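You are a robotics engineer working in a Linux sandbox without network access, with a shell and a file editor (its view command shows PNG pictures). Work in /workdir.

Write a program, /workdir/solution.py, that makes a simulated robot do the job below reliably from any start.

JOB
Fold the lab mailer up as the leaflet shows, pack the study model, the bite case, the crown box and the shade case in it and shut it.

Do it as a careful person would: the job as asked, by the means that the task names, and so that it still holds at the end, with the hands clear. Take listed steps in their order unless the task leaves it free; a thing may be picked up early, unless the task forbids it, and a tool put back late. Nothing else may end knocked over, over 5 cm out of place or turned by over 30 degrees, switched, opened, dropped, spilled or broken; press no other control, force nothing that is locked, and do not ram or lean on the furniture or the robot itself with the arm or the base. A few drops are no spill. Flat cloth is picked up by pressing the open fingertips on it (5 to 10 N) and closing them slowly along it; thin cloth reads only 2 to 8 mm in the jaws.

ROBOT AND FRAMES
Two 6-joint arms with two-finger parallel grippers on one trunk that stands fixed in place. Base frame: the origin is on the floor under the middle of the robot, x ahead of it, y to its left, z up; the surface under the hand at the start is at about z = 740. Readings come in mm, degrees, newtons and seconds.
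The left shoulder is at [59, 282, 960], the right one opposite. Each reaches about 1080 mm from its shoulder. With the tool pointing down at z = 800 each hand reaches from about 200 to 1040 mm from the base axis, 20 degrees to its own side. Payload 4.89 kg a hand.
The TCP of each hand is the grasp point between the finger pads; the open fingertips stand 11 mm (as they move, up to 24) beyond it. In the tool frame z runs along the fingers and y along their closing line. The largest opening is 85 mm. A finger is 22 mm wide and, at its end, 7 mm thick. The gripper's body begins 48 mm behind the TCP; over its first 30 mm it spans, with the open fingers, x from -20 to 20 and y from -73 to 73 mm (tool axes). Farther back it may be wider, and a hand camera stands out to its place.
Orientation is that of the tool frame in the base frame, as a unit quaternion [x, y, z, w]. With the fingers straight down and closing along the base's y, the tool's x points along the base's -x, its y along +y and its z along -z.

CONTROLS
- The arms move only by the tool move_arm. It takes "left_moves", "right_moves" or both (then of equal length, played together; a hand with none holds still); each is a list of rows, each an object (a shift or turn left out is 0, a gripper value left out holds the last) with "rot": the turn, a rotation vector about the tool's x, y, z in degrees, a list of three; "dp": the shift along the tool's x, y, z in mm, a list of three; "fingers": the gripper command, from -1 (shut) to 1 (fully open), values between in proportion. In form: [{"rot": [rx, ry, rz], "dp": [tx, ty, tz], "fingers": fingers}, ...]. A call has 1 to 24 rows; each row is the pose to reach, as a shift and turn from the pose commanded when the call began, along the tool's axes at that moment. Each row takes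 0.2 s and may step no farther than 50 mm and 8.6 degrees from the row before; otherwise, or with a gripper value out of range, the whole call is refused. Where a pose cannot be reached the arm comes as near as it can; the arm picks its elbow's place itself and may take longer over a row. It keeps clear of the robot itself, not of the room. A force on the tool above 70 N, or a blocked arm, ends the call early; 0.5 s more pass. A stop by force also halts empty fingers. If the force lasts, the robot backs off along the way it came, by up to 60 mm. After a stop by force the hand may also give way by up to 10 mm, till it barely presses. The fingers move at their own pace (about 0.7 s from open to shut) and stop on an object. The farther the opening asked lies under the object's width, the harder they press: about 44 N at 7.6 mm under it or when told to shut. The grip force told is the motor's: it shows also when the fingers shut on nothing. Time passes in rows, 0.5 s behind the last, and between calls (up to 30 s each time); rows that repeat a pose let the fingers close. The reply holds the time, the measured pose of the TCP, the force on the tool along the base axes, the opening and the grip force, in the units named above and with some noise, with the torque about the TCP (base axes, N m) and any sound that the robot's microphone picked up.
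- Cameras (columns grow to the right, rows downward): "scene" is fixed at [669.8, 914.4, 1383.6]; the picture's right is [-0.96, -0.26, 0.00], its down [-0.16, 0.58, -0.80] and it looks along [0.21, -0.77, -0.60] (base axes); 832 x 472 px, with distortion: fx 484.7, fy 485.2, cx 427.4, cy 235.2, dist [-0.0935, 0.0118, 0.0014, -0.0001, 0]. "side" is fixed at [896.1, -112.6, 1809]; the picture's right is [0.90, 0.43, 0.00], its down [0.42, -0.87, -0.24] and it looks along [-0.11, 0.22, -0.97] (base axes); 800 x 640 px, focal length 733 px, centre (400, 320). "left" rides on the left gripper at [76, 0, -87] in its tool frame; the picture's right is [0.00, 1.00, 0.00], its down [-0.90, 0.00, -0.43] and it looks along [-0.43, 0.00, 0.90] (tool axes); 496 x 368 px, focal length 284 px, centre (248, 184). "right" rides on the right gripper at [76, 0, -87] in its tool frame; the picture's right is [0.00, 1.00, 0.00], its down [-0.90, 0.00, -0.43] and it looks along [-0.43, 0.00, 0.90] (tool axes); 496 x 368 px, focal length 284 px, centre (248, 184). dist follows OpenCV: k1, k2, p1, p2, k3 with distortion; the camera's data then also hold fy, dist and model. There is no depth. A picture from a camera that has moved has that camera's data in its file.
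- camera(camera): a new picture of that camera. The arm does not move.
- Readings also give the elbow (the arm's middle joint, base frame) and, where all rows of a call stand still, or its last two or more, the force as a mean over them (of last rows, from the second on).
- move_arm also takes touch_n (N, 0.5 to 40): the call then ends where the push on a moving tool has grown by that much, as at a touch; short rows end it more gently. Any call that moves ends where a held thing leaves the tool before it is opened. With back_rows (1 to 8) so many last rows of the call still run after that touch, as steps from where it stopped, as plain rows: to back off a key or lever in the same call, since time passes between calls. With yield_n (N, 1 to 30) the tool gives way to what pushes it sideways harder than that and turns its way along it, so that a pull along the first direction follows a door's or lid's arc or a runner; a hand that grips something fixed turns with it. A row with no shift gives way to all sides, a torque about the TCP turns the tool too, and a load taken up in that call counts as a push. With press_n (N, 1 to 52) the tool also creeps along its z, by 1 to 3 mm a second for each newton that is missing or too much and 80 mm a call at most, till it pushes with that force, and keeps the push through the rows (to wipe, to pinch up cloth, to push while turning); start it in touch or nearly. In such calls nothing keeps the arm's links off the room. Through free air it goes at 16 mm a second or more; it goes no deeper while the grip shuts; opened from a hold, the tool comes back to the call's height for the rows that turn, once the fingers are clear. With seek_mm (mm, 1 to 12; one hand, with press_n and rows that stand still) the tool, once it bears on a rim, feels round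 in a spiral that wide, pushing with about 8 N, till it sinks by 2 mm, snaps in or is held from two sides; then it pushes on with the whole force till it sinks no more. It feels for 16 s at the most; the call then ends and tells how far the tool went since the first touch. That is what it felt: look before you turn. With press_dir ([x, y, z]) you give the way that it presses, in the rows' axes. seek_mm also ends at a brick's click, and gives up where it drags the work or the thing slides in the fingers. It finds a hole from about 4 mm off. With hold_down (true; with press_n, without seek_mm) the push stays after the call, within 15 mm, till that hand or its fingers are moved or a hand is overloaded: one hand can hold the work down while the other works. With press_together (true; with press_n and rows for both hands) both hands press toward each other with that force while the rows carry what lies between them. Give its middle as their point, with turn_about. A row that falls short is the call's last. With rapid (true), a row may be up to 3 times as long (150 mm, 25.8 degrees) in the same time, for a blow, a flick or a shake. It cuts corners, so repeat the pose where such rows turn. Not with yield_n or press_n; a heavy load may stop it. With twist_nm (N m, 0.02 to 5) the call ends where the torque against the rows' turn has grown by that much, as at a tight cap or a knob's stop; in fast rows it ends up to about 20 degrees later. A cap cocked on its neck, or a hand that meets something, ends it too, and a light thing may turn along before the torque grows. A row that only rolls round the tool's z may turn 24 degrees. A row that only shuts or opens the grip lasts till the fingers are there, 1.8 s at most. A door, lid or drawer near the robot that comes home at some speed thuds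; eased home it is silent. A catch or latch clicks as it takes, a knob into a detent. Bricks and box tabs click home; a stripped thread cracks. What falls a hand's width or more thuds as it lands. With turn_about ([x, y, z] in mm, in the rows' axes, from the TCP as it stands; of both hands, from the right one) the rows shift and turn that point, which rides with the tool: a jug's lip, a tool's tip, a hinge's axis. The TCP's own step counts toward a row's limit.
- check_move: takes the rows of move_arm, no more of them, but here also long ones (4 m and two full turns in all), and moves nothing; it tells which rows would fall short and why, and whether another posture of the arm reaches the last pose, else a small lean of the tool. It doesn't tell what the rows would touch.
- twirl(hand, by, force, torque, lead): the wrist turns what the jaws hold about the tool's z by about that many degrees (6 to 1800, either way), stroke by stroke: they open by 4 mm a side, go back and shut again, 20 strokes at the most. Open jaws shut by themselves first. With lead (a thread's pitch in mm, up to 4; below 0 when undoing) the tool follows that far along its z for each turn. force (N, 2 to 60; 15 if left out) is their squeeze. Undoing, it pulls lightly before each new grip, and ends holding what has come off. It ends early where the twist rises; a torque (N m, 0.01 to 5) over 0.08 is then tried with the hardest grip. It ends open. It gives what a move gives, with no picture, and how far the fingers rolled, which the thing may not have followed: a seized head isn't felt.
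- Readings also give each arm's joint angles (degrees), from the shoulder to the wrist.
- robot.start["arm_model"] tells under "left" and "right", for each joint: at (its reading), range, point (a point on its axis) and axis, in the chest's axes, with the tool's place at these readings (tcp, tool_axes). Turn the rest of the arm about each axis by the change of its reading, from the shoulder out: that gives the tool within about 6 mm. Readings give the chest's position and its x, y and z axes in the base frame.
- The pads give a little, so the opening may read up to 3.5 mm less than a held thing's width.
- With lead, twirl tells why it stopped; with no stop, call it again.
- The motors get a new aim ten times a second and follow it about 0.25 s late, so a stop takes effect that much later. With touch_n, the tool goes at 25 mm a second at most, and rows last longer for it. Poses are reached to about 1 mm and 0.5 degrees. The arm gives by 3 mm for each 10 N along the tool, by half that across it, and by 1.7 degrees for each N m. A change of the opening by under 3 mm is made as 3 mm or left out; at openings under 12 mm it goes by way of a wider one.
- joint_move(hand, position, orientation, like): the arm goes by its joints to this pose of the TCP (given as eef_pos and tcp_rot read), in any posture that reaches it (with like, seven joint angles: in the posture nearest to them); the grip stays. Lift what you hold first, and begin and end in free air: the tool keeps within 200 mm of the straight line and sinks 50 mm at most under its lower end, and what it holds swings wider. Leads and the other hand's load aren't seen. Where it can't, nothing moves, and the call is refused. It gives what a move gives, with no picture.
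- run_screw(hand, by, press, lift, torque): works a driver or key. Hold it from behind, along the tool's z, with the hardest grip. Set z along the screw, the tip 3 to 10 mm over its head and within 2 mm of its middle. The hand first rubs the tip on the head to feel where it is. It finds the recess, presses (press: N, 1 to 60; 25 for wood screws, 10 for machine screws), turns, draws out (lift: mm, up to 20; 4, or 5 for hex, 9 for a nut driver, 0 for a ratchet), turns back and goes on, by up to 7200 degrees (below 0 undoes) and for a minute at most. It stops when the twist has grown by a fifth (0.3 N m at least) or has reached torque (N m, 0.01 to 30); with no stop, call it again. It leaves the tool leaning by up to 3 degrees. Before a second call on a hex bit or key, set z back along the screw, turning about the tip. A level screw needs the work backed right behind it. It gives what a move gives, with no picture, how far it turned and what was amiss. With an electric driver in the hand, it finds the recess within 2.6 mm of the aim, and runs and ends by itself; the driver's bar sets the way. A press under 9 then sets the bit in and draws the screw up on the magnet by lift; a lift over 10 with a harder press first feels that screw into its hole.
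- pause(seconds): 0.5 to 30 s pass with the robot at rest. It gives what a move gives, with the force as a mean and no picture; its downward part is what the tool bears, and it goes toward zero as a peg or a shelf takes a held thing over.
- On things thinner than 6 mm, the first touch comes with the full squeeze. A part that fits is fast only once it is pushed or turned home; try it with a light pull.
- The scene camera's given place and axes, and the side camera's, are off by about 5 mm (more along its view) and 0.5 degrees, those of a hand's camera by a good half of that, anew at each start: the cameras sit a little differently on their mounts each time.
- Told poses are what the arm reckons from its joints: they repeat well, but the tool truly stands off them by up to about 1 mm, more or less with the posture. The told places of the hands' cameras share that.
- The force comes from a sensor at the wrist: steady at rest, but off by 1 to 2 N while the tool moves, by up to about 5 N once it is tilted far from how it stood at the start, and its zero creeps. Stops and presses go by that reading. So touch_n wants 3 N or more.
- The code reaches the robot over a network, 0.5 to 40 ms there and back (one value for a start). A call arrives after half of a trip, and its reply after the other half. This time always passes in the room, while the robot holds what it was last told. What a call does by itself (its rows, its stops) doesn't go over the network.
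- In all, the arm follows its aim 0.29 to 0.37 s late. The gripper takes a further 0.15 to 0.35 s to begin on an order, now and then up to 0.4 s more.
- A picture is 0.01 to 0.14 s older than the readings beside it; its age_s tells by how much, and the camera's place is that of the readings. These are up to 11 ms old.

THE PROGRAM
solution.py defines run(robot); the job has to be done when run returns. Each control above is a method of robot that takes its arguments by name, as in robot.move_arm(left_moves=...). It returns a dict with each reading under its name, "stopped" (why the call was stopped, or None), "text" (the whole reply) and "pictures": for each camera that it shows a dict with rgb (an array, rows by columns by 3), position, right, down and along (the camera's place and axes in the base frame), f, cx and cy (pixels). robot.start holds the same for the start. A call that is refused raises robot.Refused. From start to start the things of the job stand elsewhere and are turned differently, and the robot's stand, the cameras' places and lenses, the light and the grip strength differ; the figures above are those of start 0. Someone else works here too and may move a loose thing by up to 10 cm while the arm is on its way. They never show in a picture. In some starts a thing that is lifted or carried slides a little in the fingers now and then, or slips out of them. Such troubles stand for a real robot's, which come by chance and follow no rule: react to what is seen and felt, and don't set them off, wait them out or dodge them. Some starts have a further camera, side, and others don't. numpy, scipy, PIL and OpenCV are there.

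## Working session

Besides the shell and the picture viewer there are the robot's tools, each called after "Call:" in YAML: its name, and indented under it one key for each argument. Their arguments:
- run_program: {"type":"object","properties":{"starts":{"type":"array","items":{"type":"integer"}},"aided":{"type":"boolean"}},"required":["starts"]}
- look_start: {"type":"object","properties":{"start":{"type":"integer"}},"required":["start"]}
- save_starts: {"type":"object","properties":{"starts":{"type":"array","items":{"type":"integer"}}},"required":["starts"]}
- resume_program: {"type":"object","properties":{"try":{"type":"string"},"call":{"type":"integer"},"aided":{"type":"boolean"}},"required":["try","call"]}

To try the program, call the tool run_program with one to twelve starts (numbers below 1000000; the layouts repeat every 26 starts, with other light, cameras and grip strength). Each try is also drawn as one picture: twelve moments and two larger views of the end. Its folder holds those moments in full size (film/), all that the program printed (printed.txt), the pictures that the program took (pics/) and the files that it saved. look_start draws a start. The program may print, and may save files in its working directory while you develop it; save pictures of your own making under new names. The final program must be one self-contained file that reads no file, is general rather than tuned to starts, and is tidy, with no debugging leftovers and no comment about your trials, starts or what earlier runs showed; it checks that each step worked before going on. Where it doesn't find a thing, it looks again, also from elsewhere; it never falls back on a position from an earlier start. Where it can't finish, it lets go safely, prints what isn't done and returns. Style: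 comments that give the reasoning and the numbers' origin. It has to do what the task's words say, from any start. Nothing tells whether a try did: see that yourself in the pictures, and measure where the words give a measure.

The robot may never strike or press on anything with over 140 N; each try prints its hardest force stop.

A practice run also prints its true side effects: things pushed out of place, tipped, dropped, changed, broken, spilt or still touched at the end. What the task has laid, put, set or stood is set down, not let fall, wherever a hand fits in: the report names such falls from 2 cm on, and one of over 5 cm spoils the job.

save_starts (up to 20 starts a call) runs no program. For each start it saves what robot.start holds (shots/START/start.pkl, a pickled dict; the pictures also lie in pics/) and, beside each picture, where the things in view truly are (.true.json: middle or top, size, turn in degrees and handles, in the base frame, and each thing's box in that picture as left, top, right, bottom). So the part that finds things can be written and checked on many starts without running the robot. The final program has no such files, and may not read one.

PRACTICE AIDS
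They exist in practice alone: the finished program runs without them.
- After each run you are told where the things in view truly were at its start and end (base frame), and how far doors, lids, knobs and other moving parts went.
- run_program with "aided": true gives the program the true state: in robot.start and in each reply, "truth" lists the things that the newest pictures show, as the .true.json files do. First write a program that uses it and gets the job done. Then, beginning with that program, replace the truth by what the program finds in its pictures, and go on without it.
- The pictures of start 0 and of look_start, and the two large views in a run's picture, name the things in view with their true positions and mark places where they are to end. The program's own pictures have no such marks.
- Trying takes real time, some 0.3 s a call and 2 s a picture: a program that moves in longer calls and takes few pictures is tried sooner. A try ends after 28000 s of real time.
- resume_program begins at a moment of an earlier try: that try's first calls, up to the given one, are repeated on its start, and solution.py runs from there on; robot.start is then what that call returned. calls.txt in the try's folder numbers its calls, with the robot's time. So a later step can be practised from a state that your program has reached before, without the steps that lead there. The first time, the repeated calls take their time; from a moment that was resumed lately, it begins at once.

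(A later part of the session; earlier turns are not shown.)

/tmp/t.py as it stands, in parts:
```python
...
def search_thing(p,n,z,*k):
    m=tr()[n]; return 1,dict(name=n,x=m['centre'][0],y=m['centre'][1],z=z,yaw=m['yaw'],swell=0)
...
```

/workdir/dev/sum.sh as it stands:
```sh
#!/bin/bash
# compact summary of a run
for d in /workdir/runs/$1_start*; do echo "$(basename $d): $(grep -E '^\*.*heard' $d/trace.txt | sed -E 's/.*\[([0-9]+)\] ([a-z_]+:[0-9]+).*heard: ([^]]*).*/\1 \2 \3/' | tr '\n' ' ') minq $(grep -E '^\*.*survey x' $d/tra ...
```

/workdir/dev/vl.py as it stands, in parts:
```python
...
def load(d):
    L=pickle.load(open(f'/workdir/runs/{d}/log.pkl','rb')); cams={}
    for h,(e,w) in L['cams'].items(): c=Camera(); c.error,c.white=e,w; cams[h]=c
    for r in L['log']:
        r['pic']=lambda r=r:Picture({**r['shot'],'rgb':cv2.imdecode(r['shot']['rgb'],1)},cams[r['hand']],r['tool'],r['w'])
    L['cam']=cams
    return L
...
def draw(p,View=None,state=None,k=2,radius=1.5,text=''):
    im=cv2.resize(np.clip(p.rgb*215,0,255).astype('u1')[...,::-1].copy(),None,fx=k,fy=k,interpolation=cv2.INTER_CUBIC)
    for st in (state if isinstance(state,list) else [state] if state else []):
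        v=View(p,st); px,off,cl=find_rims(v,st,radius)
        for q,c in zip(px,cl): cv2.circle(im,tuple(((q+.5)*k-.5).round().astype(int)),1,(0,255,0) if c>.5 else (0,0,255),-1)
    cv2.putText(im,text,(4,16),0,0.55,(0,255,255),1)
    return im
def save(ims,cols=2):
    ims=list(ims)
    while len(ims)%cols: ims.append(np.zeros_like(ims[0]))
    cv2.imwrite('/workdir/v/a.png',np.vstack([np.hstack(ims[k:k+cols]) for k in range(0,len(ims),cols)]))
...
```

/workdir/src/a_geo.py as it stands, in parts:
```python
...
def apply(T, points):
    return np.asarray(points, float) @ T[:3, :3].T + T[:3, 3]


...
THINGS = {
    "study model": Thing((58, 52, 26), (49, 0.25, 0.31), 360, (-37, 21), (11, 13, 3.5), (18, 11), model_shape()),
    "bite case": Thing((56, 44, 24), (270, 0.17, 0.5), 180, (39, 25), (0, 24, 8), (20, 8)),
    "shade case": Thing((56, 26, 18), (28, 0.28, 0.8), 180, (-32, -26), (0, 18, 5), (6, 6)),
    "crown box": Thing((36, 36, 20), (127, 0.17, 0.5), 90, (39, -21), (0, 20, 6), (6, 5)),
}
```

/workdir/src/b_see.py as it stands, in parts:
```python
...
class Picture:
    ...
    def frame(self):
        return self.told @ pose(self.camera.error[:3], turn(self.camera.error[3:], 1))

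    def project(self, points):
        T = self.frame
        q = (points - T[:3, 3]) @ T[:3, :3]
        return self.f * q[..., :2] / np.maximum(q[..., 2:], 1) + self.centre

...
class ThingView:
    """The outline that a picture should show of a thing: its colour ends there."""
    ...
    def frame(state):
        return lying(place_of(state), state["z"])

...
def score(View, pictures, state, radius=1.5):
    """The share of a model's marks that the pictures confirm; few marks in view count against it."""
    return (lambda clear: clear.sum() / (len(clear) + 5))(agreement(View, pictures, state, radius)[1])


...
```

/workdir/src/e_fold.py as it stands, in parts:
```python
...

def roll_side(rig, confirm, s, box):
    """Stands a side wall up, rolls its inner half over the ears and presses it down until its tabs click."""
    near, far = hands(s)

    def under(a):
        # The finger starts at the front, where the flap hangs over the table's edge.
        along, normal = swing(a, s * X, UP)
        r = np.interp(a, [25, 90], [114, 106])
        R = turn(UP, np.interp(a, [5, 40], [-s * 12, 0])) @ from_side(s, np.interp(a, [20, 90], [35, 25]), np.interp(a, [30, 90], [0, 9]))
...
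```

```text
truly, parts that move: lab mailer left back ear turns from 90 (shut) to 0 (open) degrees: 0 at the start, -14.3 to 163 on the way, 89.5 at the end; lab mailer left lid wing turns from 90 (shut) to 0 (open) degrees: 0 at the start, 0 to 172 on the way, 102.3 at the end; lab mailer left inner wall turns from 90 (shut) to 0 (open) degrees: 0 at the start, 0 to 109.9 on the way, 95.5 at the end; lab mailer left wall top turns from 90 (shut) to 0 (open) degrees: 0 at the start, 0 to 93.1 on the way, 83.8 at the end; lab mailer left outer wall turns from 90 (shut) to 0 (open) degrees: -0 at the start, -0.5 to 91.1 on the way, 89.6 at the end; lab mailer lid turns from 90 (shut) to 0 (open) degrees: -0 at the start, -6.4 to 89.5 on the way, 89.5 at the end; lab mailer back wall turns from 90 (shut) to 0 (open) degrees: -0 at the start, -0.3 to 141.7 on the way, 91.1 at the end; lab mailer left front ear turns from 90 (shut) to 0 (open) degrees: -0 at the start, -9.1 to 159.4 on the way, 89.5 at the end
Looking again: the bite case may have been moved.
The mailer is folded, packed and shut.

start 124: the program ran to its end; ended at 729 s after 370 calls; force stops 0; side effects: none; picture: runs/047_start124/film.png
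truly, at the start (base frame, mm): lab mailer middle [733.0, 201.0, 741.0], turned -85.0 degrees; study model middle [750.0, -116.0, 759.0], turned -178.0 degrees; lab mailer inside top [737.0, 201.0, 743.0], turned -85.0 degrees; bite case middle [664.0, -118.0, 758.0], turned -178.0 degrees; crown box middle [754.0, -195.0, 756.0], turned -178.0 degrees; shade case middle [666.0, -194.0, 755.0], turned -178.0 degrees; lab mailer left front ear middle [637.0, 313.0, 741.0], turned to -0.0 degrees (shut 90.0, open 0.0); lab mailer front wall middle [646.0, 193.0, 741.0], turned to 0.0 degrees (shut 90.0, open 0.0); lab mailer left outer wall middle [721.0, 329.0, 741.0], turned to -0.0 degrees (shut 90.0, open 0.0); lab mailer left wall top middle [718.0, 363.0, 741.0], turned to 0.0 degrees (shut 90.0, open 0.0); lab mailer left inner wall middle [715.0, 396.0, 741.0], turned to 0.0 degrees (shut 90.0, open 0.0); yellow job tray middle [709.0, -150.0, 745.0], turned -178.0 degrees; lab mailer left back ear middle [807.0, 328.0, 741.0], turned to 0.0 degrees (shut 90.0, open 0.0); lab mailer right front ear middle [658.0, 74.0, 741.0], turned to -0.0 degrees (shut 90.0, open 0.0); lab mailer back wall middle [819.0, 209.0, 741.0], turned to -0.0 degrees (shut 90.0, open 0.0); lab mailer right outer wall middle [744.0, 72.0, 741.0], turned to -0.0 degrees (shut 90.0, open 0.0)
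truly, at the end (base frame, mm): lab mailer middle [666.0, 174.0, 741.0], turned -91.0 degrees; study model middle [689.0, 209.0, 756.0], turned 90.0 degrees; lab mailer inside top [670.0, 174.0, 743.0], turned -91.0 degrees; bite case middle [691.0, 135.0, 755.0], turned 90.0 degrees; crown box middle [644.0, 135.0, 753.0], turned 180.0 degrees; shade case middle [640.0, 202.0, 752.0], turned 89.0 degrees; lab mailer right wall top middle [665.0, 79.0, 803.0], turned to 83.0 degrees (shut 90.0, open 0.0); lab mailer left wall top middle [667.0, 269.0, 803.0], turned to 82.0 degrees (shut 90.0, open 0.0); lab mailer right front ear middle [633.0, 79.0, 771.0], turned to 89.5 degrees (shut 90.0, open 0.0); lab mailer left front ear middle [635.0, 269.0, 771.0], turned to 89.5 degrees (shut 90.0, open 0.0); lab mailer right outer wall middle [665.0, 75.0, 772.0], turned to 89.6 degrees (shut 90.0, open 0.0); lab mailer left outer wall middle [667.0, 272.0, 772.0], turned to 89.6 degrees (shut 90.0, open 0.0); lab mailer right inner wall middle [665.0, 82.0, 773.0], turned to 96.2 degrees (shut 90.0, open 0.0); lab mailer right lid wing middle [665.0, 92.0, 779.0], turned to 103.3 degrees (shut 90.0, open 0.0); lab mailer left inner wall middle [667.0, 265.0, 773.0], turned to 97.2 degrees (shut 90.0, open 0.0); lab mailer left lid wing middle [667.0, 257.0, 779.0], turned to 101.0 degrees (shut 90.0, open 0.0)
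truly, parts that move: lab mailer left front ear turns from 90 (shut) to 0 (open) degrees: -0 at the start, -11.1 to 161.3 on the way, 89.5 at the end; lab mailer front wall turns from 90 (shut) to 0 (open) degrees: 0 at the start, -1.1 to 140.2 on the way, 89.1 at the end; lab mailer left outer wall turns from 90 (shut) to 0 (open) degrees: -0 at the start, -0 to 91.3 on the way, 89.6 at the end; lab mailer left wall top turns from 90 (shut) to 0 (open) degrees: 0 at the start, 0 to 92 on the way, 82 at the end; lab mailer left inner wall turns from 90 (shut) to 0 (open) degrees: 0 at the start, 0 to 109.5 on the way, 97.2 at the end; lab mailer left back ear turns from 90 (shut) to 0 (open) degrees: 0 at the start, -13.5 to 162.9 on the way, 89.5 at the end; lab mailer right front ear turns from 90 (shut) to 0 (open) degrees: -0 at the start, -11.1 to 159.9 on the way, 89.5 at the end; lab mailer back wall turns from 90 (shut) to 0 (open) degrees: -0 at the start, -0.2 to 141.3 on the way, 91.2 at the end
The mailer is folded, packed and shut.

start 125: the program ran to its end; ended at 767 s after 407 calls; force stops 0; side effects: none; picture: runs/047_start125/film.png
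truly, at the start (base frame, mm): lab mailer middle [861.0, 190.0, 741.0], turned 54.0 degrees; study model middle [921.0, -205.0, 759.0], turned -157.0 degrees; lab mailer inside top [858.0, 192.0, 743.0], turned 54.0 degrees; bite case middle [841.0, -237.0, 758.0], turned -157.0 degrees; crown box middle [953.0, -277.0, 756.0], turned -157.0 degrees; shade case middle [871.0, -307.0, 755.0], turned -157.0 degrees; lab mailer left lid wing middle [657.0, 204.0, 741.0], turned to 0.0 degrees (shut 90.0, open 0.0); lab mailer left back ear middle [721.0, 144.0, 741.0], turned to 0.0 degrees (shut 90.0, open 0.0); lab mailer tuck flap middle [656.0, 340.0, 741.0], turned to -0.0 degrees (shut 90.0, open 0.0); lab mailer lid middle [722.0, 292.0, 741.0], turned to -0.0 degrees (shut 90.0, open 0.0); lab mailer left inner wall middle [745.0, 32.0, 741.0], turned to 0.0 degrees (shut 90.0, open 0.0); lab mailer left wall top middle [764.0, 58.0, 741.0], turned to 0.0 degrees (shut 90.0, open 0.0); lab mailer back wall middle [791.0, 241.0, 741.0], turned to -0.0 degrees (shut 90.0, open 0.0); lab mailer left outer wall middle [785.0, 86.0, 741.0], turned to -0.0 degrees (shut 90.0, open 0.0)
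truly, at the end (base frame, mm): lab mailer middle [712.0, 173.0, 741.0], turned -90.0 degrees; study model middle [918.0, -205.0, 759.0], turned -160.0 degrees; lab mailer inside top [716.0, 173.0, 743.0], turned -90.0 degrees; bite case middle [841.0, -237.0, 758.0], turned -157.0 degrees; crown box middle [953.0, -277.0, 756.0], turned -157.0 degrees; shade case middle [871.0, -307.0, 755.0], turned -157.0 degrees; yellow job tray middle [895.0, -251.0, 745.0], turned -157.0 degrees; lab mailer left lid wing middle [769.0, 282.0, 858.0], turned to 0.0 degrees (shut 90.0, open 0.0); lab mailer left wall top middle [712.0, 268.0, 803.0], turned to 89.2 degrees (shut 90.0, open 0.0); lab mailer left front ear middle [680.0, 268.0, 771.0], turned to 89.5 degrees (shut 90.0, open 0.0); lab mailer left outer wall middle [712.0, 271.0, 772.0], turned to 89.5 degrees (shut 90.0, open 0.0); lab mailer left inner wall middle [712.0, 264.0, 773.0], turned to 90.1 degrees (shut 90.0, open 0.0); lab mailer tuck flap middle [769.0, 173.0, 939.0], turned to 1.1 degrees (shut 90.0, open 0.0); lab mailer left back ear middle [744.0, 268.0, 771.0], turned to 89.5 degrees (shut 90.0, open 0.0); lab mailer lid middle [770.0, 173.0, 857.0], turned to 0.6 degrees (shut 90.0, open 0.0); lab mailer front wall middle [655.0, 173.0, 772.0], turned to 89.3 degrees (shut 90.0, open 0.0)
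truly, parts that move: lab mailer left lid wing turns from 90 (shut) to 0 (open) degrees: 0 at the start, 0 to 0 on the way, 0 at the end; lab mailer left back ear turns from 90 (shut) to 0 (open) degrees: 0 at the start, -13.5 to 162.5 on the way, 89.5 at the end; lab mailer tuck flap turns from 90 (shut) to 0 (open) degrees: -0 at the start, -0 to 1.2 on the way, 1.1 at the end; lab mailer lid turns from 90 (shut) to 0 (open) degrees: -0 at the start, -5.6 to 5.1 on the way, 0.6 at the end; lab mailer left inner wall turns from 90 (shut) to 0 (open) degrees: 0 at the start, 0 to 109.6 on the way, 90.1 at the end; lab mailer left wall top turns from 90 (shut) to 0 (open) degrees: 0 at the start, 0 to 94.4 on the way, 89.2 at the end; lab mailer back wall turns from 90 (shut) to 0 (open) degrees: -0 at the start, -0.3 to 141.4 on the way, 89.3 at the end; lab mailer left outer wall turns from 90 (shut) to 0 (open) degrees: -0 at the start, -0.4 to 90.9 on the way, 89.5 at the end
Looking again: the study model has slid in the fingers, or the box has been moved.
Looking again: the study model has slid in the fingers, or the box has been moved.
Looking again: the study model has slid in the fingers, or the box has been moved.
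Looking again: the study model has slid in the fingers, or the box has been moved.
Looking again: the study model has slid in the fingers, or the box has been moved.
Looking again: the study model has slid in the fingers, or the box has been moved.
Giving up: the study model would not go into the box. Not done: pack the study model; pack the bite case; pack the shade case; pack the crown box; fold the lid's wings and tuck flap; shut the lid.
The hands could not be cleared: a pose is out of the arm's reach.

start 126: the program ran to its end; ended at 788 s after 398 calls; force stops 0; side effects: none; picture: runs/047_start126/film.png
truly, at the start (base frame, mm): lab mailer middle [771.0, 107.0, 741.0], turned -69.0 degrees; study model middle [681.0, -218.0, 759.0], turned -86.0 degrees; lab mailer inside top [775.0, 108.0, 743.0], turned -69.0 degrees; bite case middle [685.0, -304.0, 758.0], turned -86.0 degrees; crown box middle [759.0, -211.0, 756.0], turned -86.0 degrees; shade case middle [761.0, -299.0, 755.0], turned -86.0 degrees; lab mailer left front ear middle [649.0, 188.0, 741.0], turned to -0.0 degrees (shut 90.0, open 0.0); yellow job tray middle [716.0, -258.0, 745.0], turned -86.0 degrees; lab mailer left wall top middle [713.0, 259.0, 741.0], turned to 0.0 degrees (shut 90.0, open 0.0); lab mailer left outer wall middle [725.0, 227.0, 741.0], turned to -0.0 degrees (shut 90.0, open 0.0); lab mailer left inner wall middle [701.0, 290.0, 741.0], turned to 0.0 degrees (shut 90.0, open 0.0); lab mailer front wall middle [690.0, 76.0, 741.0], turned to 0.0 degrees (shut 90.0, open 0.0); lab mailer left back ear middle [809.0, 249.0, 741.0], turned to 0.0 degrees (shut 90.0, open 0.0); lab mailer back wall middle [853.0, 138.0, 741.0],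 turned to -0.0 degrees (shut 90.0, open 0.0); lab mailer left lid wing middle [894.0, 271.0, 741.0], turned to 0.0 degrees (shut 90.0, open 0.0); lab mailer right front ear middle [734.0, -36.0, 741.0], turned to -0.0 degrees (shut 90.0, open 0.0)
truly, at the end (base frame, mm): lab mailer middle [668.0, 174.0, 741.0], turned -89.0 degrees; study model middle [688.0, 210.0, 756.0], turned -90.0 degrees; lab mailer inside top [672.0, 174.0, 743.0], turned -89.0 degrees; bite case middle [692.0, 137.0, 755.0], turned -89.0 degrees; crown box middle [644.0, 138.0, 753.0], turned -91.0 degrees; shade case middle [640.0, 207.0, 752.0], turned -90.0 degrees; lab mailer right wall top middle [669.0, 79.0, 803.0], turned to 83.1 degrees (shut 90.0, open 0.0); lab mailer left wall top middle [666.0, 269.0, 803.0], turned to 86.5 degrees (shut 90.0, open 0.0); lab mailer right front ear middle [637.0, 79.0, 771.0], turned to 89.5 degrees (shut 90.0, open 0.0); lab mailer left front ear middle [634.0, 269.0, 771.0], turned to 89.5 degrees (shut 90.0, open 0.0); lab mailer right outer wall middle [669.0, 76.0, 772.0], turned to 89.6 degrees (shut 90.0, open 0.0); lab mailer left outer wall middle [666.0, 273.0, 772.0], turned to 89.6 degrees (shut 90.0, open 0.0); lab mailer right inner wall middle [669.0, 83.0, 773.0], turned to 96.2 degrees (shut 90.0, open 0.0); lab mailer right lid wing middle [669.0, 92.0, 779.0], turned to 103.3 degrees (shut 90.0, open 0.0); lab mailer left inner wall middle [666.0, 265.0, 773.0], turned to 92.8 degrees (shut 90.0, open 0.0); lab mailer left lid wing middle [667.0, 257.0, 778.0], turned to 99.5 degrees (shut 90.0, open 0.0)
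truly, parts that move: lab mailer left front ear turns from 90 (shut) to 0 (open) degrees: -0 at the start, -11.6 to 160.4 on the way, 89.5 at the end; lab mailer left wall top turns from 90 (shut) to 0 (open) degrees: 0 at the start, 0 to 94.2 on the way, 86.5 at the end; lab mailer left outer wall turns from 90 (shut) to 0 (open) degrees: -0 at the start, -0 to 90.9 on the way, 89.6 at the end; lab mailer left inner wall turns from 90 (shut) to 0 (open) degrees: 0 at the start, 0 to 109.8 on the way, 92.8 at the end; lab mailer front wall turns from 90 (shut) to 0 (open) degrees: 0 at the start, -1.1 to 140.5 on the way, 89.2 at the end; lab mailer left back ear turns from 90 (shut) to 0 (open) degrees: 0 at the start, -14 to 162.7 on the way, 89.5 at the end; lab mailer back wall turns from 90 (shut) to 0 (open) degrees: -0 at the start, -0.2 to 141.6 on the way, 91.2 at the end; lab mailer left lid wing turns from 90 (shut) to 0 (open) degrees: 0 at the start, 0 to 172 on the way, 99.5 at the end
Looking again: the crown box may have been moved.
The mailer is folded, packed and shut.

start 127: the program ran to its end; ended at 751 s after 381 calls; force stops 0; side effects: none; picture: runs/047_start127/film.png
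truly, at the start (base frame, mm): lab mailer middle [737.0, 18.0, 741.0], turned -109.0 degrees; study model middle [789.0, -324.0, 759.0], turned -22.0 degrees; lab mailer inside top [741.0, 17.0, 743.0], turned -109.0 degrees; bite case middle [868.0, -357.0, 758.0], turned -22.0 degrees; crown box middle [816.0, -250.0, 756.0], turned -22.0 degrees; shade case middle [896.0, -287.0, 755.0], turned -22.0 degrees; lab mailer front wall middle [655.0, 46.0, 741.0], turned to 0.0 degrees (shut 90.0, open 0.0); lab mailer left front ear middle [695.0, 159.0, 741.0], turned to -0.0 degrees (shut 90.0, open 0.0); lab mailer right front ear middle [618.0, -68.0, 741.0], turned to -0.0 degrees (shut 90.0, open 0.0); lab mailer left outer wall middle [779.0, 140.0, 741.0], turned to -0.0 degrees (shut 90.0, open 0.0); lab mailer right outer wall middle [696.0, -104.0, 741.0], turned to -0.0 degrees (shut 90.0, open 0.0); lab mailer left wall top middle [789.0, 172.0, 741.0], turned to 0.0 degrees (shut 90.0, open 0.0); lab mailer right wall top middle [685.0, -136.0, 741.0], turned to 0.0 degrees (shut 90.0, open 0.0); lab mailer back wall middle [820.0, -10.0, 741.0], turned to -0.0 degrees (shut 90.0, open 0.0); lab mailer left inner wall middle [800.0, 204.0, 741.0], turned to 0.0 degrees (shut 90.0, open 0.0); lab mailer right inner wall middle [675.0, -168.0, 741.0], turned to 0.0 degrees (shut 90.0, open 0.0)
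truly, at the end (base frame, mm): lab mailer middle [667.0, 173.0, 741.0], turned -90.0 degrees; study model middle [688.0, 207.0, 756.0], turned -91.0 degrees; lab mailer inside top [671.0, 173.0, 743.0], turned -90.0 degrees; bite case middle [693.0, 135.0, 755.0], turned -90.0 degrees; crown box middle [648.0, 135.0, 753.0], turned 0.0 degrees; shade case middle [643.0, 204.0, 752.0], turned -90.0 degrees; lab mailer left wall top middle [667.0, 268.0, 803.0], turned to 86.6 degrees (shut 90.0, open 0.0); lab mailer right wall top middle [668.0, 77.0, 803.0], turned to 90.2 degrees (shut 90.0, open 0.0); lab mailer left front ear middle [635.0, 267.0, 771.0], turned to 89.5 degrees (shut 90.0, open 0.0); lab mailer left outer wall middle [667.0, 271.0, 772.0], turned to 89.6 degrees (shut 90.0, open 0.0); lab mailer right outer wall middle [668.0, 74.0, 772.0], turned to 89.5 degrees (shut 90.0, open 0.0); lab mailer left inner wall middle [667.0, 264.0, 773.0], turned to 92.7 degrees (shut 90.0, open 0.0); lab mailer left lid wing middle [667.0, 256.0, 778.0], turned to 99.4 degrees (shut 90.0, open 0.0); lab mailer right inner wall middle [668.0, 81.0, 773.0], turned to 89.2 degrees (shut 90.0, open 0.0); lab mailer right lid wing middle [668.0, 91.0, 778.0], turned to 103.3 degrees (shut 90.0, open 0.0); lab mailer left back ear middle [697.0, 268.0, 770.0], turned to 89.5 degrees (shut 90.0, open 0.0)
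truly, parts that move: lab mailer front wall turns from 90 (shut) to 0 (open) degrees: 0 at the start, -1.2 to 141 on the way, 89.2 at the end; lab mailer left front ear turns from 90 (shut) to 0 (open) degrees: -0 at the start, -12.7 to 159.9 on the way, 89.5 at the end; lab mailer right front ear turns from 90 (shut) to 0 (open) degrees: -0 at the start, -12.7 to 158.7 on the way, 89.5 at the end; lab mailer left outer wall turns from 90 (shut) to 0 (open) degrees: -0 at the start, -0 to 91.1 on the way, 89.6 at the end; lab mailer right outer wall turns from 90 (shut) to 0 (open) degrees: -0 at the start, -0 to 90.4 on the way, 89.5 at the end; lab mailer left wall top turns from 90 (shut) to 0 (open) degrees: 0 at the start, 0 to 92.7 on the way, 86.6 at the end; lab mailer right wall top turns from 90 (shut) to 0 (open) degrees: 0 at the start, 0 to 99.3 on the way, 90.2 at the end; lab mailer back wall turns from 90 (shut) to 0 (open) degrees: -0 at the start, -0.2 to 140.8 on the way, 91.2 at the end
Looking again: the study model may have been moved.
The mailer is folded, packed and shut.

start 128: the program ran to its end; ended at 717 s after 366 calls; force stops 0; side effects: none; picture: runs/047_start128/film.png
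truly, at the start (base frame, mm): lab mailer middle [784.0, 154.0, 741.0], turned -134.0 degrees; study model middle [899.0, -144.0, 759.0], turned -165.0 degrees; lab mailer inside top [787.0, 152.0, 743.0], turned -134.0 degrees; bite case middle [816.0, -166.0, 758.0], turned -165.0 degrees; crown box middle [922.0, -220.0, 756.0], turned -165.0 degrees; shade case middle [836.0, -239.0, 755.0], turned -165.0 degrees; lab mailer front wall middle [722.0, 214.0, 741.0], turned to 0.0 degrees (shut 90.0, open 0.0); lab mailer left front ear middle [805.0, 300.0, 741.0], turned to -0.0 degrees (shut 90.0, open 0.0); lab mailer right front ear middle [640.0, 127.0, 741.0], turned to -0.0 degrees (shut 90.0, open 0.0); lab mailer left outer wall middle [874.0, 247.0, 741.0], turned to -0.0 degrees (shut 90.0, open 0.0); yellow job tray middle [868.0, -187.0, 745.0], turned -165.0 degrees; lab mailer left wall top middle [897.0, 272.0, 741.0], turned to 0.0 degrees (shut 90.0, open 0.0); lab mailer right outer wall middle [695.0, 61.0, 741.0], turned to -0.0 degrees (shut 90.0, open 0.0); lab mailer left inner wall middle [920.0, 296.0, 741.0], turned to 0.0 degrees (shut 90.0, open 0.0); lab mailer back wall middle [847.0, 94.0, 741.0], turned to -0.0 degrees (shut 90.0, open 0.0); lab mailer right wall top middle [672.0, 37.0, 741.0], turned to -0.0 degrees (shut 90.0, open 0.0)
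truly, at the end (base frame, mm): lab mailer middle [716.0, 174.0, 741.0], turned -89.0 degrees; study model middle [736.0, 209.0, 756.0], turned 91.0 degrees; lab mailer inside top [720.0, 174.0, 743.0], turned -89.0 degrees; bite case middle [742.0, 136.0, 755.0], turned 91.0 degrees; crown box middle [695.0, 135.0, 753.0], turned -180.0 degrees; shade case middle [689.0, 204.0, 752.0], turned -90.0 degrees; lab mailer left wall top middle [715.0, 269.0, 803.0], turned to 89.9 degrees (shut 90.0, open 0.0); lab mailer right wall top middle [717.0, 78.0, 802.0], turned to 90.8 degrees (shut 90.0, open 0.0); lab mailer left front ear middle [683.0, 268.0, 771.0], turned to 89.5 degrees (shut 90.0, open 0.0); lab mailer right front ear middle [685.0, 78.0, 771.0], turned to 89.5 degrees (shut 90.0, open 0.0); lab mailer left outer wall middle [715.0, 272.0, 772.0], turned to 89.5 degrees (shut 90.0, open 0.0); lab mailer right outer wall middle [717.0, 75.0, 772.0], turned to 89.5 degrees (shut 90.0, open 0.0); lab mailer left lid wing middle [716.0, 257.0, 779.0], turned to 99.4 degrees (shut 90.0, open 0.0); lab mailer left inner wall middle [715.0, 265.0, 773.0], turned to 89.4 degrees (shut 90.0, open 0.0); lab mailer right inner wall middle [717.0, 82.0, 772.0], turned to 88.5 degrees (shut 90.0, open 0.0); lab mailer right lid wing middle [717.0, 92.0, 779.0], turned to 103.3 degrees (shut 90.0, open 0.0)
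truly, parts that move: lab mailer front wall turns from 90 (shut) to 0 (open) degrees: 0 at the start, -1.1 to 140.3 on the way, 89.2 at the end; lab mailer left front ear turns from 90 (shut) to 0 (open) degrees: -0 at the start, -11.3 to 159.1 on the way, 89.5 at the end; lab mailer right front ear turns from 90 (shut) to 0 (open) degrees: -0 at the start, -11.3 to 159.1 on the way, 89.5 at the end; lab mailer left outer wall turns from 90 (shut) to 0 (open) degrees: -0 at the start, -0 to 91 on the way, 89.5 at the end; lab mailer left wall top turns from 90 (shut) to 0 (open) degrees: 0 at the start, 0 to 91.2 on the way, 89.9 at the end; lab mailer right outer wall turns from 90 (shut) to 0 (open) degrees: -0 at the start, -0 to 90.4 on the way, 89.5 at the end; lab mailer left inner wall turns from 90 (shut) to 0 (open) degrees: 0 at the start, 0 to 110 on the way, 89.4 at the end; lab mailer back wall turns from 90 (shut) to 0 (open) degrees: -0 at the start, -0.2 to 142 on the way, 91.2 at the end
The mailer is folded, packed and shut.

start 129: the program ran to its end; ended at 765 s after 380 calls; force stops 0; side effects: none; picture: runs/047_start129/film.png
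truly, at the start (base frame, mm): lab mailer middle [826.0, 247.0, 741.0], turned 7.0 degrees; study model middle [767.0, -121.0, 759.0], turned -75.0 degrees; lab mailer inside top [825.0, 251.0, 743.0], turned 7.0 degrees; bite case middle [788.0, -205.0, 758.0], turned -75.0 degrees; crown box middle [843.0, -99.0, 756.0], turned -75.0 degrees; shade case middle [861.0, -185.0, 755.0], turned -75.0 degrees; lab mailer left inner wall middle [631.0, 222.0, 741.0], turned to 0.0 degrees (shut 90.0, open 0.0); lab mailer left wall top middle [664.0, 226.0, 741.0], turned to 0.0 degrees (shut 90.0, open 0.0); lab mailer left back ear middle [696.0, 316.0, 741.0], turned to 0.0 degrees (shut 90.0, open 0.0); lab mailer left outer wall middle [698.0, 230.0, 741.0], turned to -0.0 degrees (shut 90.0, open 0.0); lab mailer left lid wing middle [695.0, 404.0, 741.0], turned to 0.0 degrees (shut 90.0, open 0.0); lab mailer left front ear middle [718.0, 147.0, 741.0], turned to -0.0 degrees (shut 90.0, open 0.0); lab mailer back wall middle [814.0, 333.0, 741.0], turned to -0.0 degrees (shut 90.0, open 0.0); lab mailer lid middle [804.0, 418.0, 741.0], turned to -0.0 degrees (shut 90.0, open 0.0); lab mailer front wall middle [837.0, 161.0, 741.0], turned to 0.0 degrees (shut 90.0, open 0.0); lab mailer tuck flap middle [793.0, 499.0, 741.0], turned to -0.0 degrees (shut 90.0, open 0.0)
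truly, at the end (base frame, mm): lab mailer middle [666.0, 175.0, 741.0], turned -90.0 degrees; study model middle [687.0, 212.0, 756.0], turned -91.0 degrees; lab mailer inside top [670.0, 176.0, 743.0], turned -90.0 degrees; bite case middle [691.0, 137.0, 755.0], turned -89.0 degrees; crown box middle [645.0, 136.0, 753.0], turned -90.0 degrees; shade case middle [638.0, 205.0, 752.0], turned -89.0 degrees; lab mailer left wall top middle [665.0, 271.0, 803.0], turned to 84.5 degrees (shut 90.0, open 0.0); lab mailer right wall top middle [666.0, 80.0, 803.0], turned to 83.1 degrees (shut 90.0, open 0.0); lab mailer right front ear middle [634.0, 80.0, 771.0], turned to 89.5 degrees (shut 90.0, open 0.0); lab mailer left front ear middle [633.0, 270.0, 771.0], turned to 89.5 degrees (shut 90.0, open 0.0); lab mailer left outer wall middle [665.0, 274.0, 772.0], turned to 89.6 degrees (shut 90.0, open 0.0); lab mailer right outer wall middle [666.0, 77.0, 772.0], turned to 89.6 degrees (shut 90.0, open 0.0); lab mailer left lid wing middle [665.0, 258.0, 780.0], turned to 102.4 degrees (shut 90.0, open 0.0); lab mailer left inner wall middle [665.0, 267.0, 773.0], turned to 94.8 degrees (shut 90.0, open 0.0); lab mailer right lid wing middle [666.0, 94.0, 780.0], turned to 103.3 degrees (shut 90.0, open 0.0); lab mailer right inner wall middle [666.0, 84.0, 773.0], turned to 96.2 degrees (shut 90.0, open 0.0)
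truly, parts that move: lab mailer left inner wall turns from 90 (shut) to 0 (open) degrees: 0 at the start, 0 to 110 on the way, 94.8 at the end; lab mailer left wall top turns from 90 (shut) to 0 (open) degrees: 0 at the start, 0 to 91.1 on the way, 84.5 at the end; lab mailer left back ear turns from 90 (shut) to 0 (open) degrees: 0 at the start, -13.9 to 163.2 on the way, 89.5 at the end; lab mailer left outer wall turns from 90 (shut) to 0 (open) degrees: -0 at the start, -0 to 91.4 on the way, 89.6 at the end; lab mailer left lid wing turns from 90 (shut) to 0 (open) degrees: 0 at the start, 0 to 172 on the way, 102.4 at the end; lab mailer left front ear turns from 90 (shut) to 0 (open) degrees: -0 at the start, -9 to 161.5 on the way, 89.5 at the end; lab mailer back wall turns from 90 (shut) to 0 (open) degrees: -0 at the start, -0.3 to 141.6 on the way, 91.2 at the end; lab mailer lid turns from 90 (shut) to 0 (open) degrees: -0 at the start, -5.7 to 89.7 on the way, 89.7 at the end
The mailer is folded, packed and shut.

start 130: the program ran to its end; ended at 783 s after 395 calls; force stops 0; side effects: none; picture: runs/047_start130/film.png
truly, at the start (base frame, mm): lab mailer middle [823.0, 262.0, 741.0], turned -5.0 degrees; study model middle [793.0, -140.0, 759.0], turned -17.0 degrees; lab mailer inside top [824.0, 266.0, 743.0], turned -5.0 degrees; bite case middle [875.0, -166.0, 758.0], turned -17.0 degrees; crown box middle [814.0, -64.0, 756.0], turned -17.0 degrees; shade case middle [897.0, -93.0, 755.0], turned -17.0 degrees; lab mailer left inner wall middle [628.0, 280.0, 741.0], turned to 0.0 degrees (shut 90.0, open 0.0); lab mailer left wall top middle [661.0, 277.0, 741.0], turned to 0.0 degrees (shut 90.0, open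 0.0); lab mailer left outer wall middle [695.0, 274.0, 741.0], turned to -0.0 degrees (shut 90.0, open 0.0); lab mailer left front ear middle [696.0, 188.0, 741.0], turned to -0.0 degrees (shut 90.0, open 0.0); lab mailer left back ear middle [712.0, 358.0, 741.0], turned to 0.0 degrees (shut 90.0, open 0.0); lab mailer front wall middle [815.0, 175.0, 741.0], turned to 0.0 degrees (shut 90.0, open 0.0); lab mailer left lid wing middle [731.0, 444.0, 741.0], turned to 0.0 degrees (shut 90.0, open 0.0); lab mailer back wall middle [832.0, 348.0, 741.0], turned to -0.0 degrees (shut 90.0, open 0.0); lab mailer lid middle [840.0, 433.0, 741.0], turned to -0.0 degrees (shut 90.0, open 0.0)
truly, at the end (base frame, mm): lab mailer middle [663.0, 174.0, 742.0], turned -90.0 degrees; study model middle [685.0, 211.0, 756.0], turned -91.0 degrees; lab mailer inside top [667.0, 174.0, 743.0], turned -90.0 degrees; bite case middle [688.0, 137.0, 755.0], turned -89.0 degrees; crown box middle [644.0, 137.0, 753.0], turned 0.0 degrees; shade case middle [637.0, 205.0, 752.0], turned -90.0 degrees; lab mailer left wall top middle [663.0, 269.0, 803.0], turned to 84.8 degrees (shut 90.0, open 0.0); lab mailer right wall top middle [664.0, 79.0, 802.0], turned to 94.9 degrees (shut 90.0, open 0.0); lab mailer right front ear middle [632.0, 79.0, 771.0], turned to 89.5 degrees (shut 90.0, open 0.0); lab mailer left front ear middle [631.0, 269.0, 771.0], turned to 89.5 degrees (shut 90.0, open 0.0); lab mailer right outer wall middle [664.0, 76.0, 772.0], turned to 89.6 degrees (shut 90.0, open 0.0); lab mailer left outer wall middle [662.0, 273.0, 772.0], turned to 89.6 degrees (shut 90.0, open 0.0); lab mailer left inner wall middle [663.0, 266.0, 773.0], turned to 94.5 degrees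 (shut 90.0, open 0.0); lab mailer left lid wing middle [663.0, 258.0, 778.0], turned to 98.9 degrees (shut 90.0, open 0.0); lab mailer right inner wall middle [664.0, 82.0, 772.0], turned to 85.2 degrees (shut 90.0, open 0.0); lab mailer right lid wing middle [664.0, 92.0, 778.0], turned to 103.3 degrees (shut 90.0, open 0.0)
truly, parts that move: lab mailer left inner wall turns from 90 (shut) to 0 (open) degrees: 0 at the start, 0 to 109.7 on the way, 94.5 at the end; lab mailer left wall top turns from 90 (shut) to 0 (open) degrees: 0 at the start, 0 to 93.7 on the way, 84.8 at the end; lab mailer left outer wall turns from 90 (shut) to 0 (open) degrees: -0 at the start, -0.2 to 91.1 on the way, 89.6 at the end; lab mailer left front ear turns from 90 (shut) to 0 (open) degrees: -0 at the start, -10.1 to 159 on the way, 89.5 at the end; lab mailer left back ear turns from 90 (shut) to 0 (open) degrees: 0 at the start, -14.9 to 163.9 on the way, 89.5 at the end; lab mailer front wall turns from 90 (shut) to 0 (open) degrees: 0 at the start, -1.1 to 139.7 on the way, 89.3 at the end; lab mailer left lid wing turns from 90 (shut) to 0 (open) degrees: 0 at the start, 0 to 172 on the way, 98.9 at the end; lab mailer back wall turns from 90 (shut) to 0 (open) degrees: -0 at the start, -0.2 to 142 on the way, 91.1 at the end
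Looking again: the study model may have been moved.
The mailer is folded, packed and shut.

start 131: the program ran to its end; ended at 741 s after 379 calls; force stops 0; side effects: none; picture: runs/047_start131/film.png
truly, at the start (base frame, mm): lab mailer middle [751.0, 136.0, 741.0], turned -122.0 degrees; study model middle [799.0, -198.0, 759.0], turned -90.0 degrees; lab mailer inside top [754.0, 134.0, 743.0], turned -122.0 degrees; bite case middle [798.0, -284.0, 758.0], turned -90.0 degrees; crown box middle [878.0, -196.0, 756.0], turned -90.0 degrees; shade case middle [874.0, -284.0, 755.0], turned -90.0 degrees; lab mailer right front ear middle [614.0, 81.0, 741.0], turned to -0.0 degrees (shut 90.0, open 0.0); yellow job tray middle [832.0, -240.0, 745.0], turned -90.0 degrees; lab mailer right inner wall middle [646.0, -30.0, 741.0], turned to 0.0 degrees (shut 90.0, open 0.0); lab mailer front wall middle [677.0, 182.0, 741.0], turned to 0.0 degrees (shut 90.0, open 0.0); lab mailer right outer wall middle [682.0, 27.0, 741.0], turned to -0.0 degrees (shut 90.0, open 0.0); lab mailer right wall top middle [664.0, -2.0, 741.0], turned to 0.0 degrees (shut 90.0, open 0.0); lab mailer right back ear middle [759.0, -11.0, 741.0], turned to 0.0 degrees (shut 90.0, open 0.0); lab mailer right lid wing middle [838.0, -49.0, 741.0], turned to 0.0 degrees (shut 90.0, open 0.0); lab mailer left front ear middle [742.0, 283.0, 741.0], turned to -0.0 degrees (shut 90.0, open 0.0); lab mailer back wall middle [824.0, 90.0, 741.0], turned to -0.0 degrees (shut 90.0, open 0.0)
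truly, at the end (base frame, mm): lab mailer middle [665.0, 175.0, 741.0], turned -90.0 degrees; study model middle [686.0, 211.0, 756.0], turned -91.0 degrees; lab mailer inside top [669.0, 175.0, 743.0], turned -90.0 degrees; bite case middle [690.0, 137.0, 755.0], turned -89.0 degrees; crown box middle [643.0, 137.0, 753.0], turned -90.0 degrees; shade case middle [638.0, 206.0, 752.0], turned -90.0 degrees; lab mailer left wall top middle [665.0, 270.0, 803.0], turned to 86.5 degrees (shut 90.0, open 0.0); lab mailer right wall top middle [666.0, 79.0, 803.0], turned to 88.2 degrees (shut 90.0, open 0.0); lab mailer left front ear middle [633.0, 270.0, 771.0], turned to 89.5 degrees (shut 90.0, open 0.0); lab mailer right outer wall middle [666.0, 76.0, 772.0], turned to 89.5 degrees (shut 90.0, open 0.0); lab mailer left outer wall middle [665.0, 273.0, 772.0], turned to 89.6 degrees (shut 90.0, open 0.0); lab mailer left lid wing middle [665.0, 258.0, 779.0], turned to 99.5 degrees (shut 90.0, open 0.0); lab mailer left inner wall middle [665.0, 266.0, 773.0], turned to 92.8 degrees (shut 90.0, open 0.0); lab mailer right inner wall middle [666.0, 83.0, 773.0], turned to 91.1 degrees (shut 90.0, open 0.0); lab mailer right lid wing middle [666.0, 93.0, 779.0], turned to 103.3 degrees (shut 90.0, open 0.0); lab mailer left back ear middle [696.0, 270.0, 770.0], turned to 89.5 degrees (shut 90.0, open 0.0)
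truly, parts that move: lab mailer right front ear turns from 90 (shut) to 0 (open) degrees: -0 at the start, -9.8 to 159.4 on the way, 89.5 at the end; lab mailer right inner wall turns from 90 (shut) to 0 (open) degrees: 0 at the start, 0 to 107.8 on the way, 91.1 at the end; lab mailer front wall turns from 90 (shut) to 0 (open) degrees: 0 at the start, -1.1 to 139.6 on the way, 89.2 at the end; lab mailer right outer wall turns from 90 (shut) to 0 (open) degrees: -0 at the start, -0 to 90.4 on the way, 89.5 at the end; lab mailer right wall top turns from 90 (shut) to 0 (open) degrees: 0 at the start, 0 to 99.2 on the way, 88.2 at the end; lab mailer right back ear turns from 90 (shut) to 0 (open) degrees: 0 at the start, -0.9 to 162.8 on the way, 89.5 at the end; lab mailer right lid wing turns from 90 (shut) to 0 (open) degrees: 0 at the start, 0 to 172 on the way, 103.3 at the end; lab mailer left front ear turns from 90 (shut) to 0 (open) degrees: -0 at the start, -9.8 to 159.1 on the way, 89.5 at the end
Looking again: the study model may have been moved.
The mailer is folded, packed and shut.

start 132: the program ran to its end; ended at 752 s after 381 calls; force stops 0; side effects: none; picture: runs/047_start132/film.png
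truly, at the start (base frame, mm): lab mailer middle [805.0, 176.0, 741.0], turned 40.0 degrees; study model middle [783.0, -156.0, 759.0], turned 120.0 degrees; lab mailer inside top [803.0, 179.0, 743.0], turned 40.0 degrees; bite case middle [741.0, -81.0, 758.0], turned 120.0 degrees; crown box middle [716.0, -197.0, 756.0], turned 120.0 degrees; shade case middle [675.0, -119.0, 755.0], turned 120.0 degrees; yellow job tray middle [733.0, -136.0, 745.0], turned 120.0 degrees; lab mailer lid middle [695.0, 309.0, 741.0], turned to -0.0 degrees (shut 90.0, open 0.0); lab mailer tuck flap middle [642.0, 371.0, 741.0], turned to -0.0 degrees (shut 90.0, open 0.0); lab mailer back wall middle [749.0, 243.0, 741.0], turned to -0.0 degrees (shut 90.0, open 0.0); lab mailer left lid wing middle [610.0, 239.0, 741.0], turned to 0.0 degrees (shut 90.0, open 0.0); lab mailer right lid wing middle [778.0, 379.0, 741.0], turned to 0.0 degrees (shut 90.0, open 0.0); lab mailer left back ear middle [658.0, 165.0, 741.0], turned to 0.0 degrees (shut 90.0, open 0.0); lab mailer right back ear middle [842.0, 319.0, 741.0], turned to 0.0 degrees (shut 90.0, open 0.0); lab mailer left outer wall middle [707.0, 94.0, 741.0], turned to -0.0 degrees (shut 90.0, open 0.0); lab mailer right outer wall middle [904.0, 259.0, 741.0], turned to -0.0 degrees (shut 90.0, open 0.0)
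truly, at the end (base frame, mm): lab mailer middle [665.0, 173.0, 742.0], turned -89.0 degrees; study model middle [686.0, 209.0, 756.0], turned 92.0 degrees; lab mailer inside top [669.0, 173.0, 743.0], turned -89.0 degrees; bite case middle [689.0, 136.0, 755.0], turned 92.0 degrees; crown box middle [644.0, 136.0, 753.0], turned 90.0 degrees; shade case middle [636.0, 205.0, 752.0], turned 91.0 degrees; lab mailer left wall top middle [664.0, 269.0, 803.0], turned to 89.0 degrees (shut 90.0, open 0.0); lab mailer right wall top middle [666.0, 78.0, 802.0], turned to 94.9 degrees (shut 90.0, open 0.0); lab mailer left front ear middle [632.0, 268.0, 771.0], turned to 89.5 degrees (shut 90.0, open 0.0); lab mailer right front ear middle [634.0, 78.0, 771.0], turned to 89.5 degrees (shut 90.0, open 0.0); lab mailer left outer wall middle [664.0, 272.0, 772.0], turned to 89.5 degrees (shut 90.0, open 0.0); lab mailer right outer wall middle [666.0, 75.0, 772.0], turned to 89.6 degrees (shut 90.0, open 0.0); lab mailer left inner wall middle [664.0, 265.0, 773.0], turned to 90.3 degrees (shut 90.0, open 0.0); lab mailer left lid wing middle [665.0, 257.0, 778.0], turned to 99.2 degrees (shut 90.0, open 0.0); lab mailer right inner wall middle [666.0, 81.0, 772.0], turned to 85.4 degrees (shut 90.0, open 0.0); lab mailer right lid wing middle [667.0, 91.0, 778.0], turned to 103.2 degrees (shut 90.0, open 0.0)
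truly, parts that move: lab mailer lid turns from 90 (shut) to 0 (open) degrees: -0 at the start, -5.8 to 91.2 on the way, 91.2 at the end; lab mailer tuck flap turns from 90 (shut) to 0 (open) degrees: -0 at the start, -0.5 to 115.5 on the way, 88.4 at the end; lab mailer back wall turns from 90 (shut) to 0 (open) degrees: -0 at the start, -0.4 to 141.2 on the way, 91.2 at the end; lab mailer left lid wing turns from 90 (shut) to 0 (open) degrees: 0 at the start, 0 to 172 on the way, 99.2 at the end; lab mailer right lid wing turns from 90 (shut) to 0 (open) degrees: 0 at the start, 0 to 172 on the way, 103.2 at the end; lab mailer left back ear turns from 90 (shut) to 0 (open) degrees: 0 at the start, -13.2 to 163.6 on the way, 89.5 at the end; lab mailer right back ear turns from 90 (shut) to 0 (open) degrees: 0 at the start, -0.7 to 163.3 on the way, 89.5 at the end; lab mailer left outer wall turns from 90 (shut) to 0 (open) degrees: -0 at the start, -0.4 to 91.1 on the way, 89.5 at the end
The mailer is folded, packed and shut.
```

```bash
cd /workdir; dev/sum.sh 047 | sed 's/click, click.//g; s/roll_side//g'; tail -5 runs/047_start125/trace.txt | cut -c1-250; grep -E '^\*.*(find|left the tool)' runs/047_start121/trace.txt | cut -c1-120 | tail -12; grep -B3 -A1 'row 16' runs/047_start121/trace.txt | cut -c1-140
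cat > /tmp/a.py <<'E'
exec(open('/workdir/dev/vl.py').read())
import os
ims=[]
for d in sorted(glob.glob('/workdir/runs/04[37]_start*')):
    d=os.path.basename(d); L=load(d); lg=L['log']; out=[]
    for i,r in enumerate(lg):
        if r['tag']!='carry_thing': continue
        name=r['name']; g=lg[i-1]['pic'](); p=r['pic']()
        f=[q for q in lg[:i] if q['tag']=='find'][-1]
        q,seen=search_thing([f['pic']()],name,746,L['edge'],r['box'])
        shape=THINGS[name].shape
        top = apply(ThingView.frame(seen), shape[shape[:, 2] > 10] * (0.7, 0.7, 1))
        x, y, w, h = cv2.boundingRect(g.project(top).astype("f4"))
        m = cv2.matchTemplate(p.raw[y - 30:y + h + 30, x - 6:x + w + 6], g.raw[y:y + h, x:x + w], cv2.TM_CCOEFF_NORMED)
        sc=score(CardView,[p],r['box'],5)
        out.append(f"{name[:2]} {m.max():.2f} {m.max(1).argmax()-30:+d} b{sc:.2f}")
        if d.endswith('125') and len(ims)<2: ims+=[draw(g,k=1.2),draw(p,CardView,r['box'],k=1.2,radius=5)]
    print(d[-3:],' | '.join(out))
save(ims)
E
python /tmp/a.py
```

```text
047_start121: 167 :1060  193 :1060   minq q=0.81 multi 0 minconf q=0.00 pick q=0.75 pick 
047_start122: 152 :1060  178 :1060   minq q=0.74 multi 0 minconf q=0.00 pick q=0.56 pick 
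047_start123: 167 :1061  193 :1061   minq q=0.78 multi 0 minconf q=0.00 pick q=0.78 pick 
047_start124: 153 :1061  178 :1061   minq q=0.78 multi 0 minconf q=0.78 fold_back_wall q=0.82 pick 
047_start125: 166 :1060  192 :1061   minq q=0.80 multi 0 minconf q=0.75 pick q=0.76 pick 
047_start126: 167 :1061  193 :1061   minq q=0.75 multi 0 minconf q=0.10 pick q=0.76 pick 
047_start127: 152 :1061  177 :1061   minq q=0.78 multi 0 minconf q=0.47 pick q=0.80 drag_box 
047_start128: 151 :1060  178 :1061   minq q=0.79 multi 0 minconf q=0.80 pick q=0.83 drag_box 
047_start129: 166 :1061  192 :1061   minq q=0.71 multi 0 minconf q=0.76 pick q=0.85 drag_box 
047_start130: 167 :1061  193 :1061   minq q=0.76 multi 0 minconf q=0.53 pick q=0.83 drag_box 
047_start131: 152 :1061  178 :1061   minq q=0.76 multi 0 minconf q=0.74 pick q=0.81 drag_box 
047_start132: 165 :1060  192 :1061   minq q=0.72 multi 0 minconf q=0.61 pick q=0.79 drag_box 
* [405] find x3 study model [ 918.3 -204.6  197.6] 746.0 box [376.  208.2] err 
[406] t=766 let_go:1512   | F [ 0.4  0.4 -0.5] [-0.6 -1.   0.3] w 85.2 85.2 0.1 tcp [ 932.2 -268.9  908.7]
* [407] clear:1284 ['right hand out of reach, approached as far as the arm can: row 2 (row 2: joint 3 at its end (1 is at the shoulder); short by 9.0 mm and 0.0 degrees)']
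[407] t=767 clear:1284   | F [ 0.4  1.3 -0.6] [ 0.1 -1.2  0.4] w 85.2 85.2 0.1 tcp [ 931.8 -269.1  969.7]
* end 
* [221] find x2 study model [ 765.3 -344.8   -2. ] 746.0 box [520.1 103.7] err 
* [246] find x1 study model [682.1 210.1 270.8] 744.0 box [-34.6  20.9] err 
* [251] find x2 bite case [ 851.4 -348.2   -2.6] 746.0 box [523.4 190.8] err 
* [276] find x1 bite case [686.9 138.7  91.2] 744.0 box [37.2 25.4] err 
* [281] find x2 shade case [ 853.8 -272.6   -2.6] 746.0 box [448.6 192.1] err 
* [297] find x3 shade case [ 832.1 -320.    -5.1] 746.0 box [495.6 170.3] err 
* [307] carry_thing:1241 ['stopped in row 16 (right hand): the held thing left the tool; the commanded pose is now the m
* [315] find x1 shade case [639.7 -14.3 108.6] 744.0 box [189.9 -22. ] err 
* [334] find x2 shade case [640.4 -14.  108.9] 740.0 box [269.5 -20.8] err 
* [359] find x1 shade case [615.2 287.8  89. ] 744.0 box [-31.9 -44.8] err 
* [378] find x2 crown box [ 765.6 -265.4   -2.6] 746.0 box [440.6 101.8] err 
* [403] find x1 crown box [640.9 135.1  -0.9] 744.0 box [ 39.7 -20.7] err 
[303] t=584 pick:1197   | F [-0.4 -0.7  0. ] [ 0.7 -0.8  0.2] w 85.1 70.4 0.2 tcp [ 832.3 -320.5  772.3]
[304] t=586 pick:1199   | F [-0.9 -0.2 -0.2] [ 0.6 -0.7  0.4] w 85.1 56.0 17.8 tcp [ 832.3 -320.5  772.4]
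[306] t=587 carry_thing:1239   | F [-0.4 -0.4 -0.3] [-0.3  0.1  0. ] w 85.1 56.0 18.2 tcp [ 832.  -320.8  812. ]
* [307] carry_thing:1241 ['stopped in row 16 (right hand): the held thing left the tool; the commanded pose is now the measured one']
[307] t=591 carry_thing:1241 touch  | F [-0.3 -0.2  0.1] [ 1.  -0.4  0.7] w 85.1 51.2 0.1 tcp [630.8   9.4 846.6]
109 
110 st 0.83 +0 b0.79 | bi 0.95 +0 b0.79 | sh 0.97 +0 b0.81 | cr 0.99 +0 b0.80
111 st 0.93 +0 b0.77 | bi 0.96 +0 b0.76 | sh 0.87 +0 b0.78 | cr 0.66 +0 b0.77
112 st 0.77 -2 b0.73 | bi 0.95 +0 b0.76 | sh 0.86 +0 b0.78 | cr 0.76 +0 b0.75
113 st 0.71 +0 b0.75 | bi 0.95 -8 b0.78 | sh 0.97 +0 b0.80 | cr 0.99 +0 b0.78
114 st 0.41 +0 b0.70 | bi 0.92 +0 b0.69 | sh 0.92 +0 b0.73 | cr 0.95 +0 b0.71
115 st 0.74 -3 b0.80 | bi 0.95 +0 b0.81 | sh 0.92 +0 b0.83 | cr 0.93 +0 b0.81
116 st 0.43 +0 b0.76 | bi 0.91 +0 b0.71 | sh 0.94 +0 b0.72 | cr 0.97 +0 b0.76
117 st 0.87 -2 b0.83 | bi 0.96 -6 b0.82 | sh 0.89 +0 b0.84 | cr 0.88 +0 b0.82
118 st 0.91 +0 b0.82 | bi 0.97 +0 b0.79 | sh 0.97 +0 b0.82 | cr 0.97 +0 b0.81
119 st 0.94 +0 b0.83 | bi 0.99 +0 b0.81 | sh 0.94 +0 b0.83 | cr 0.98 +0 b0.83
120 st 0.85 +0 b0.78 | bi 0.97 +0 b0.76 | sh 0.97 +0 b0.76 | cr 0.99 +0 b0.77
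121 st 0.76 -1 b0.79 | bi 0.97 +0 b0.80 | sh 0.92 +0 b0.82 | cr 0.92 -7 b0.83
122 st 0.74 -2 b0.78 | bi 0.97 +0 b0.81 | sh 0.91 +0 b0.83 | cr 0.97 +0 b0.79
123 st 0.85 -3 b0.77 | bi 0.93 +0 b0.78 | sh 0.85 +0 b0.80 | cr 0.84 +0 b0.79
124 st 0.88 +0 b0.80 | bi 0.97 +0 b0.81 | sh 0.96 +0 b0.84 | cr 0.98 +0 b0.83
125 st 0.57 +30 b0.78 | st 0.57 +30 b0.77 | st 0.57 +30 b0.76 | st 0.59 +30 b0.77 | st 0.58 +30 b0.73 | st 0.56 +30 b0.77
126 st 0.80 -1 b0.71 | bi 0.98 +0 b0.73 | sh 0.85 +0 b0.77 | cr 0.94 +0 b0.76
127 st 0.77 -1 b0.77 | bi 0.95 +0 b0.79 | sh 0.83 +0 b0.80 | cr 0.89 +0 b0.80
128 st 0.84 +0 b0.80 | bi 0.97 +0 b0.78 | sh 0.93 +0 b0.81 | cr 0.99 +0 b0.78
129 st 0.86 +0 b0.74 | bi 0.98 +0 b0.75 | sh 0.98 +0 b0.79 | cr 0.99 +0 b0.77
130 st 0.75 -1 b0.81 | bi 0.96 +0 b0.82 | sh 0.87 +0 b0.84 | cr 0.88 +0 b0.83
131 st 0.76 +0 b0.80 | bi 0.96 -6 b0.82 | sh 0.90 +0 b0.81 | cr 0.95 +0 b0.77
132 st 0.91 +0 b0.80 | bi 0.98 +0 b0.77 | sh 0.92 +0 b0.80 | cr 0.94 +0 b0.79
```

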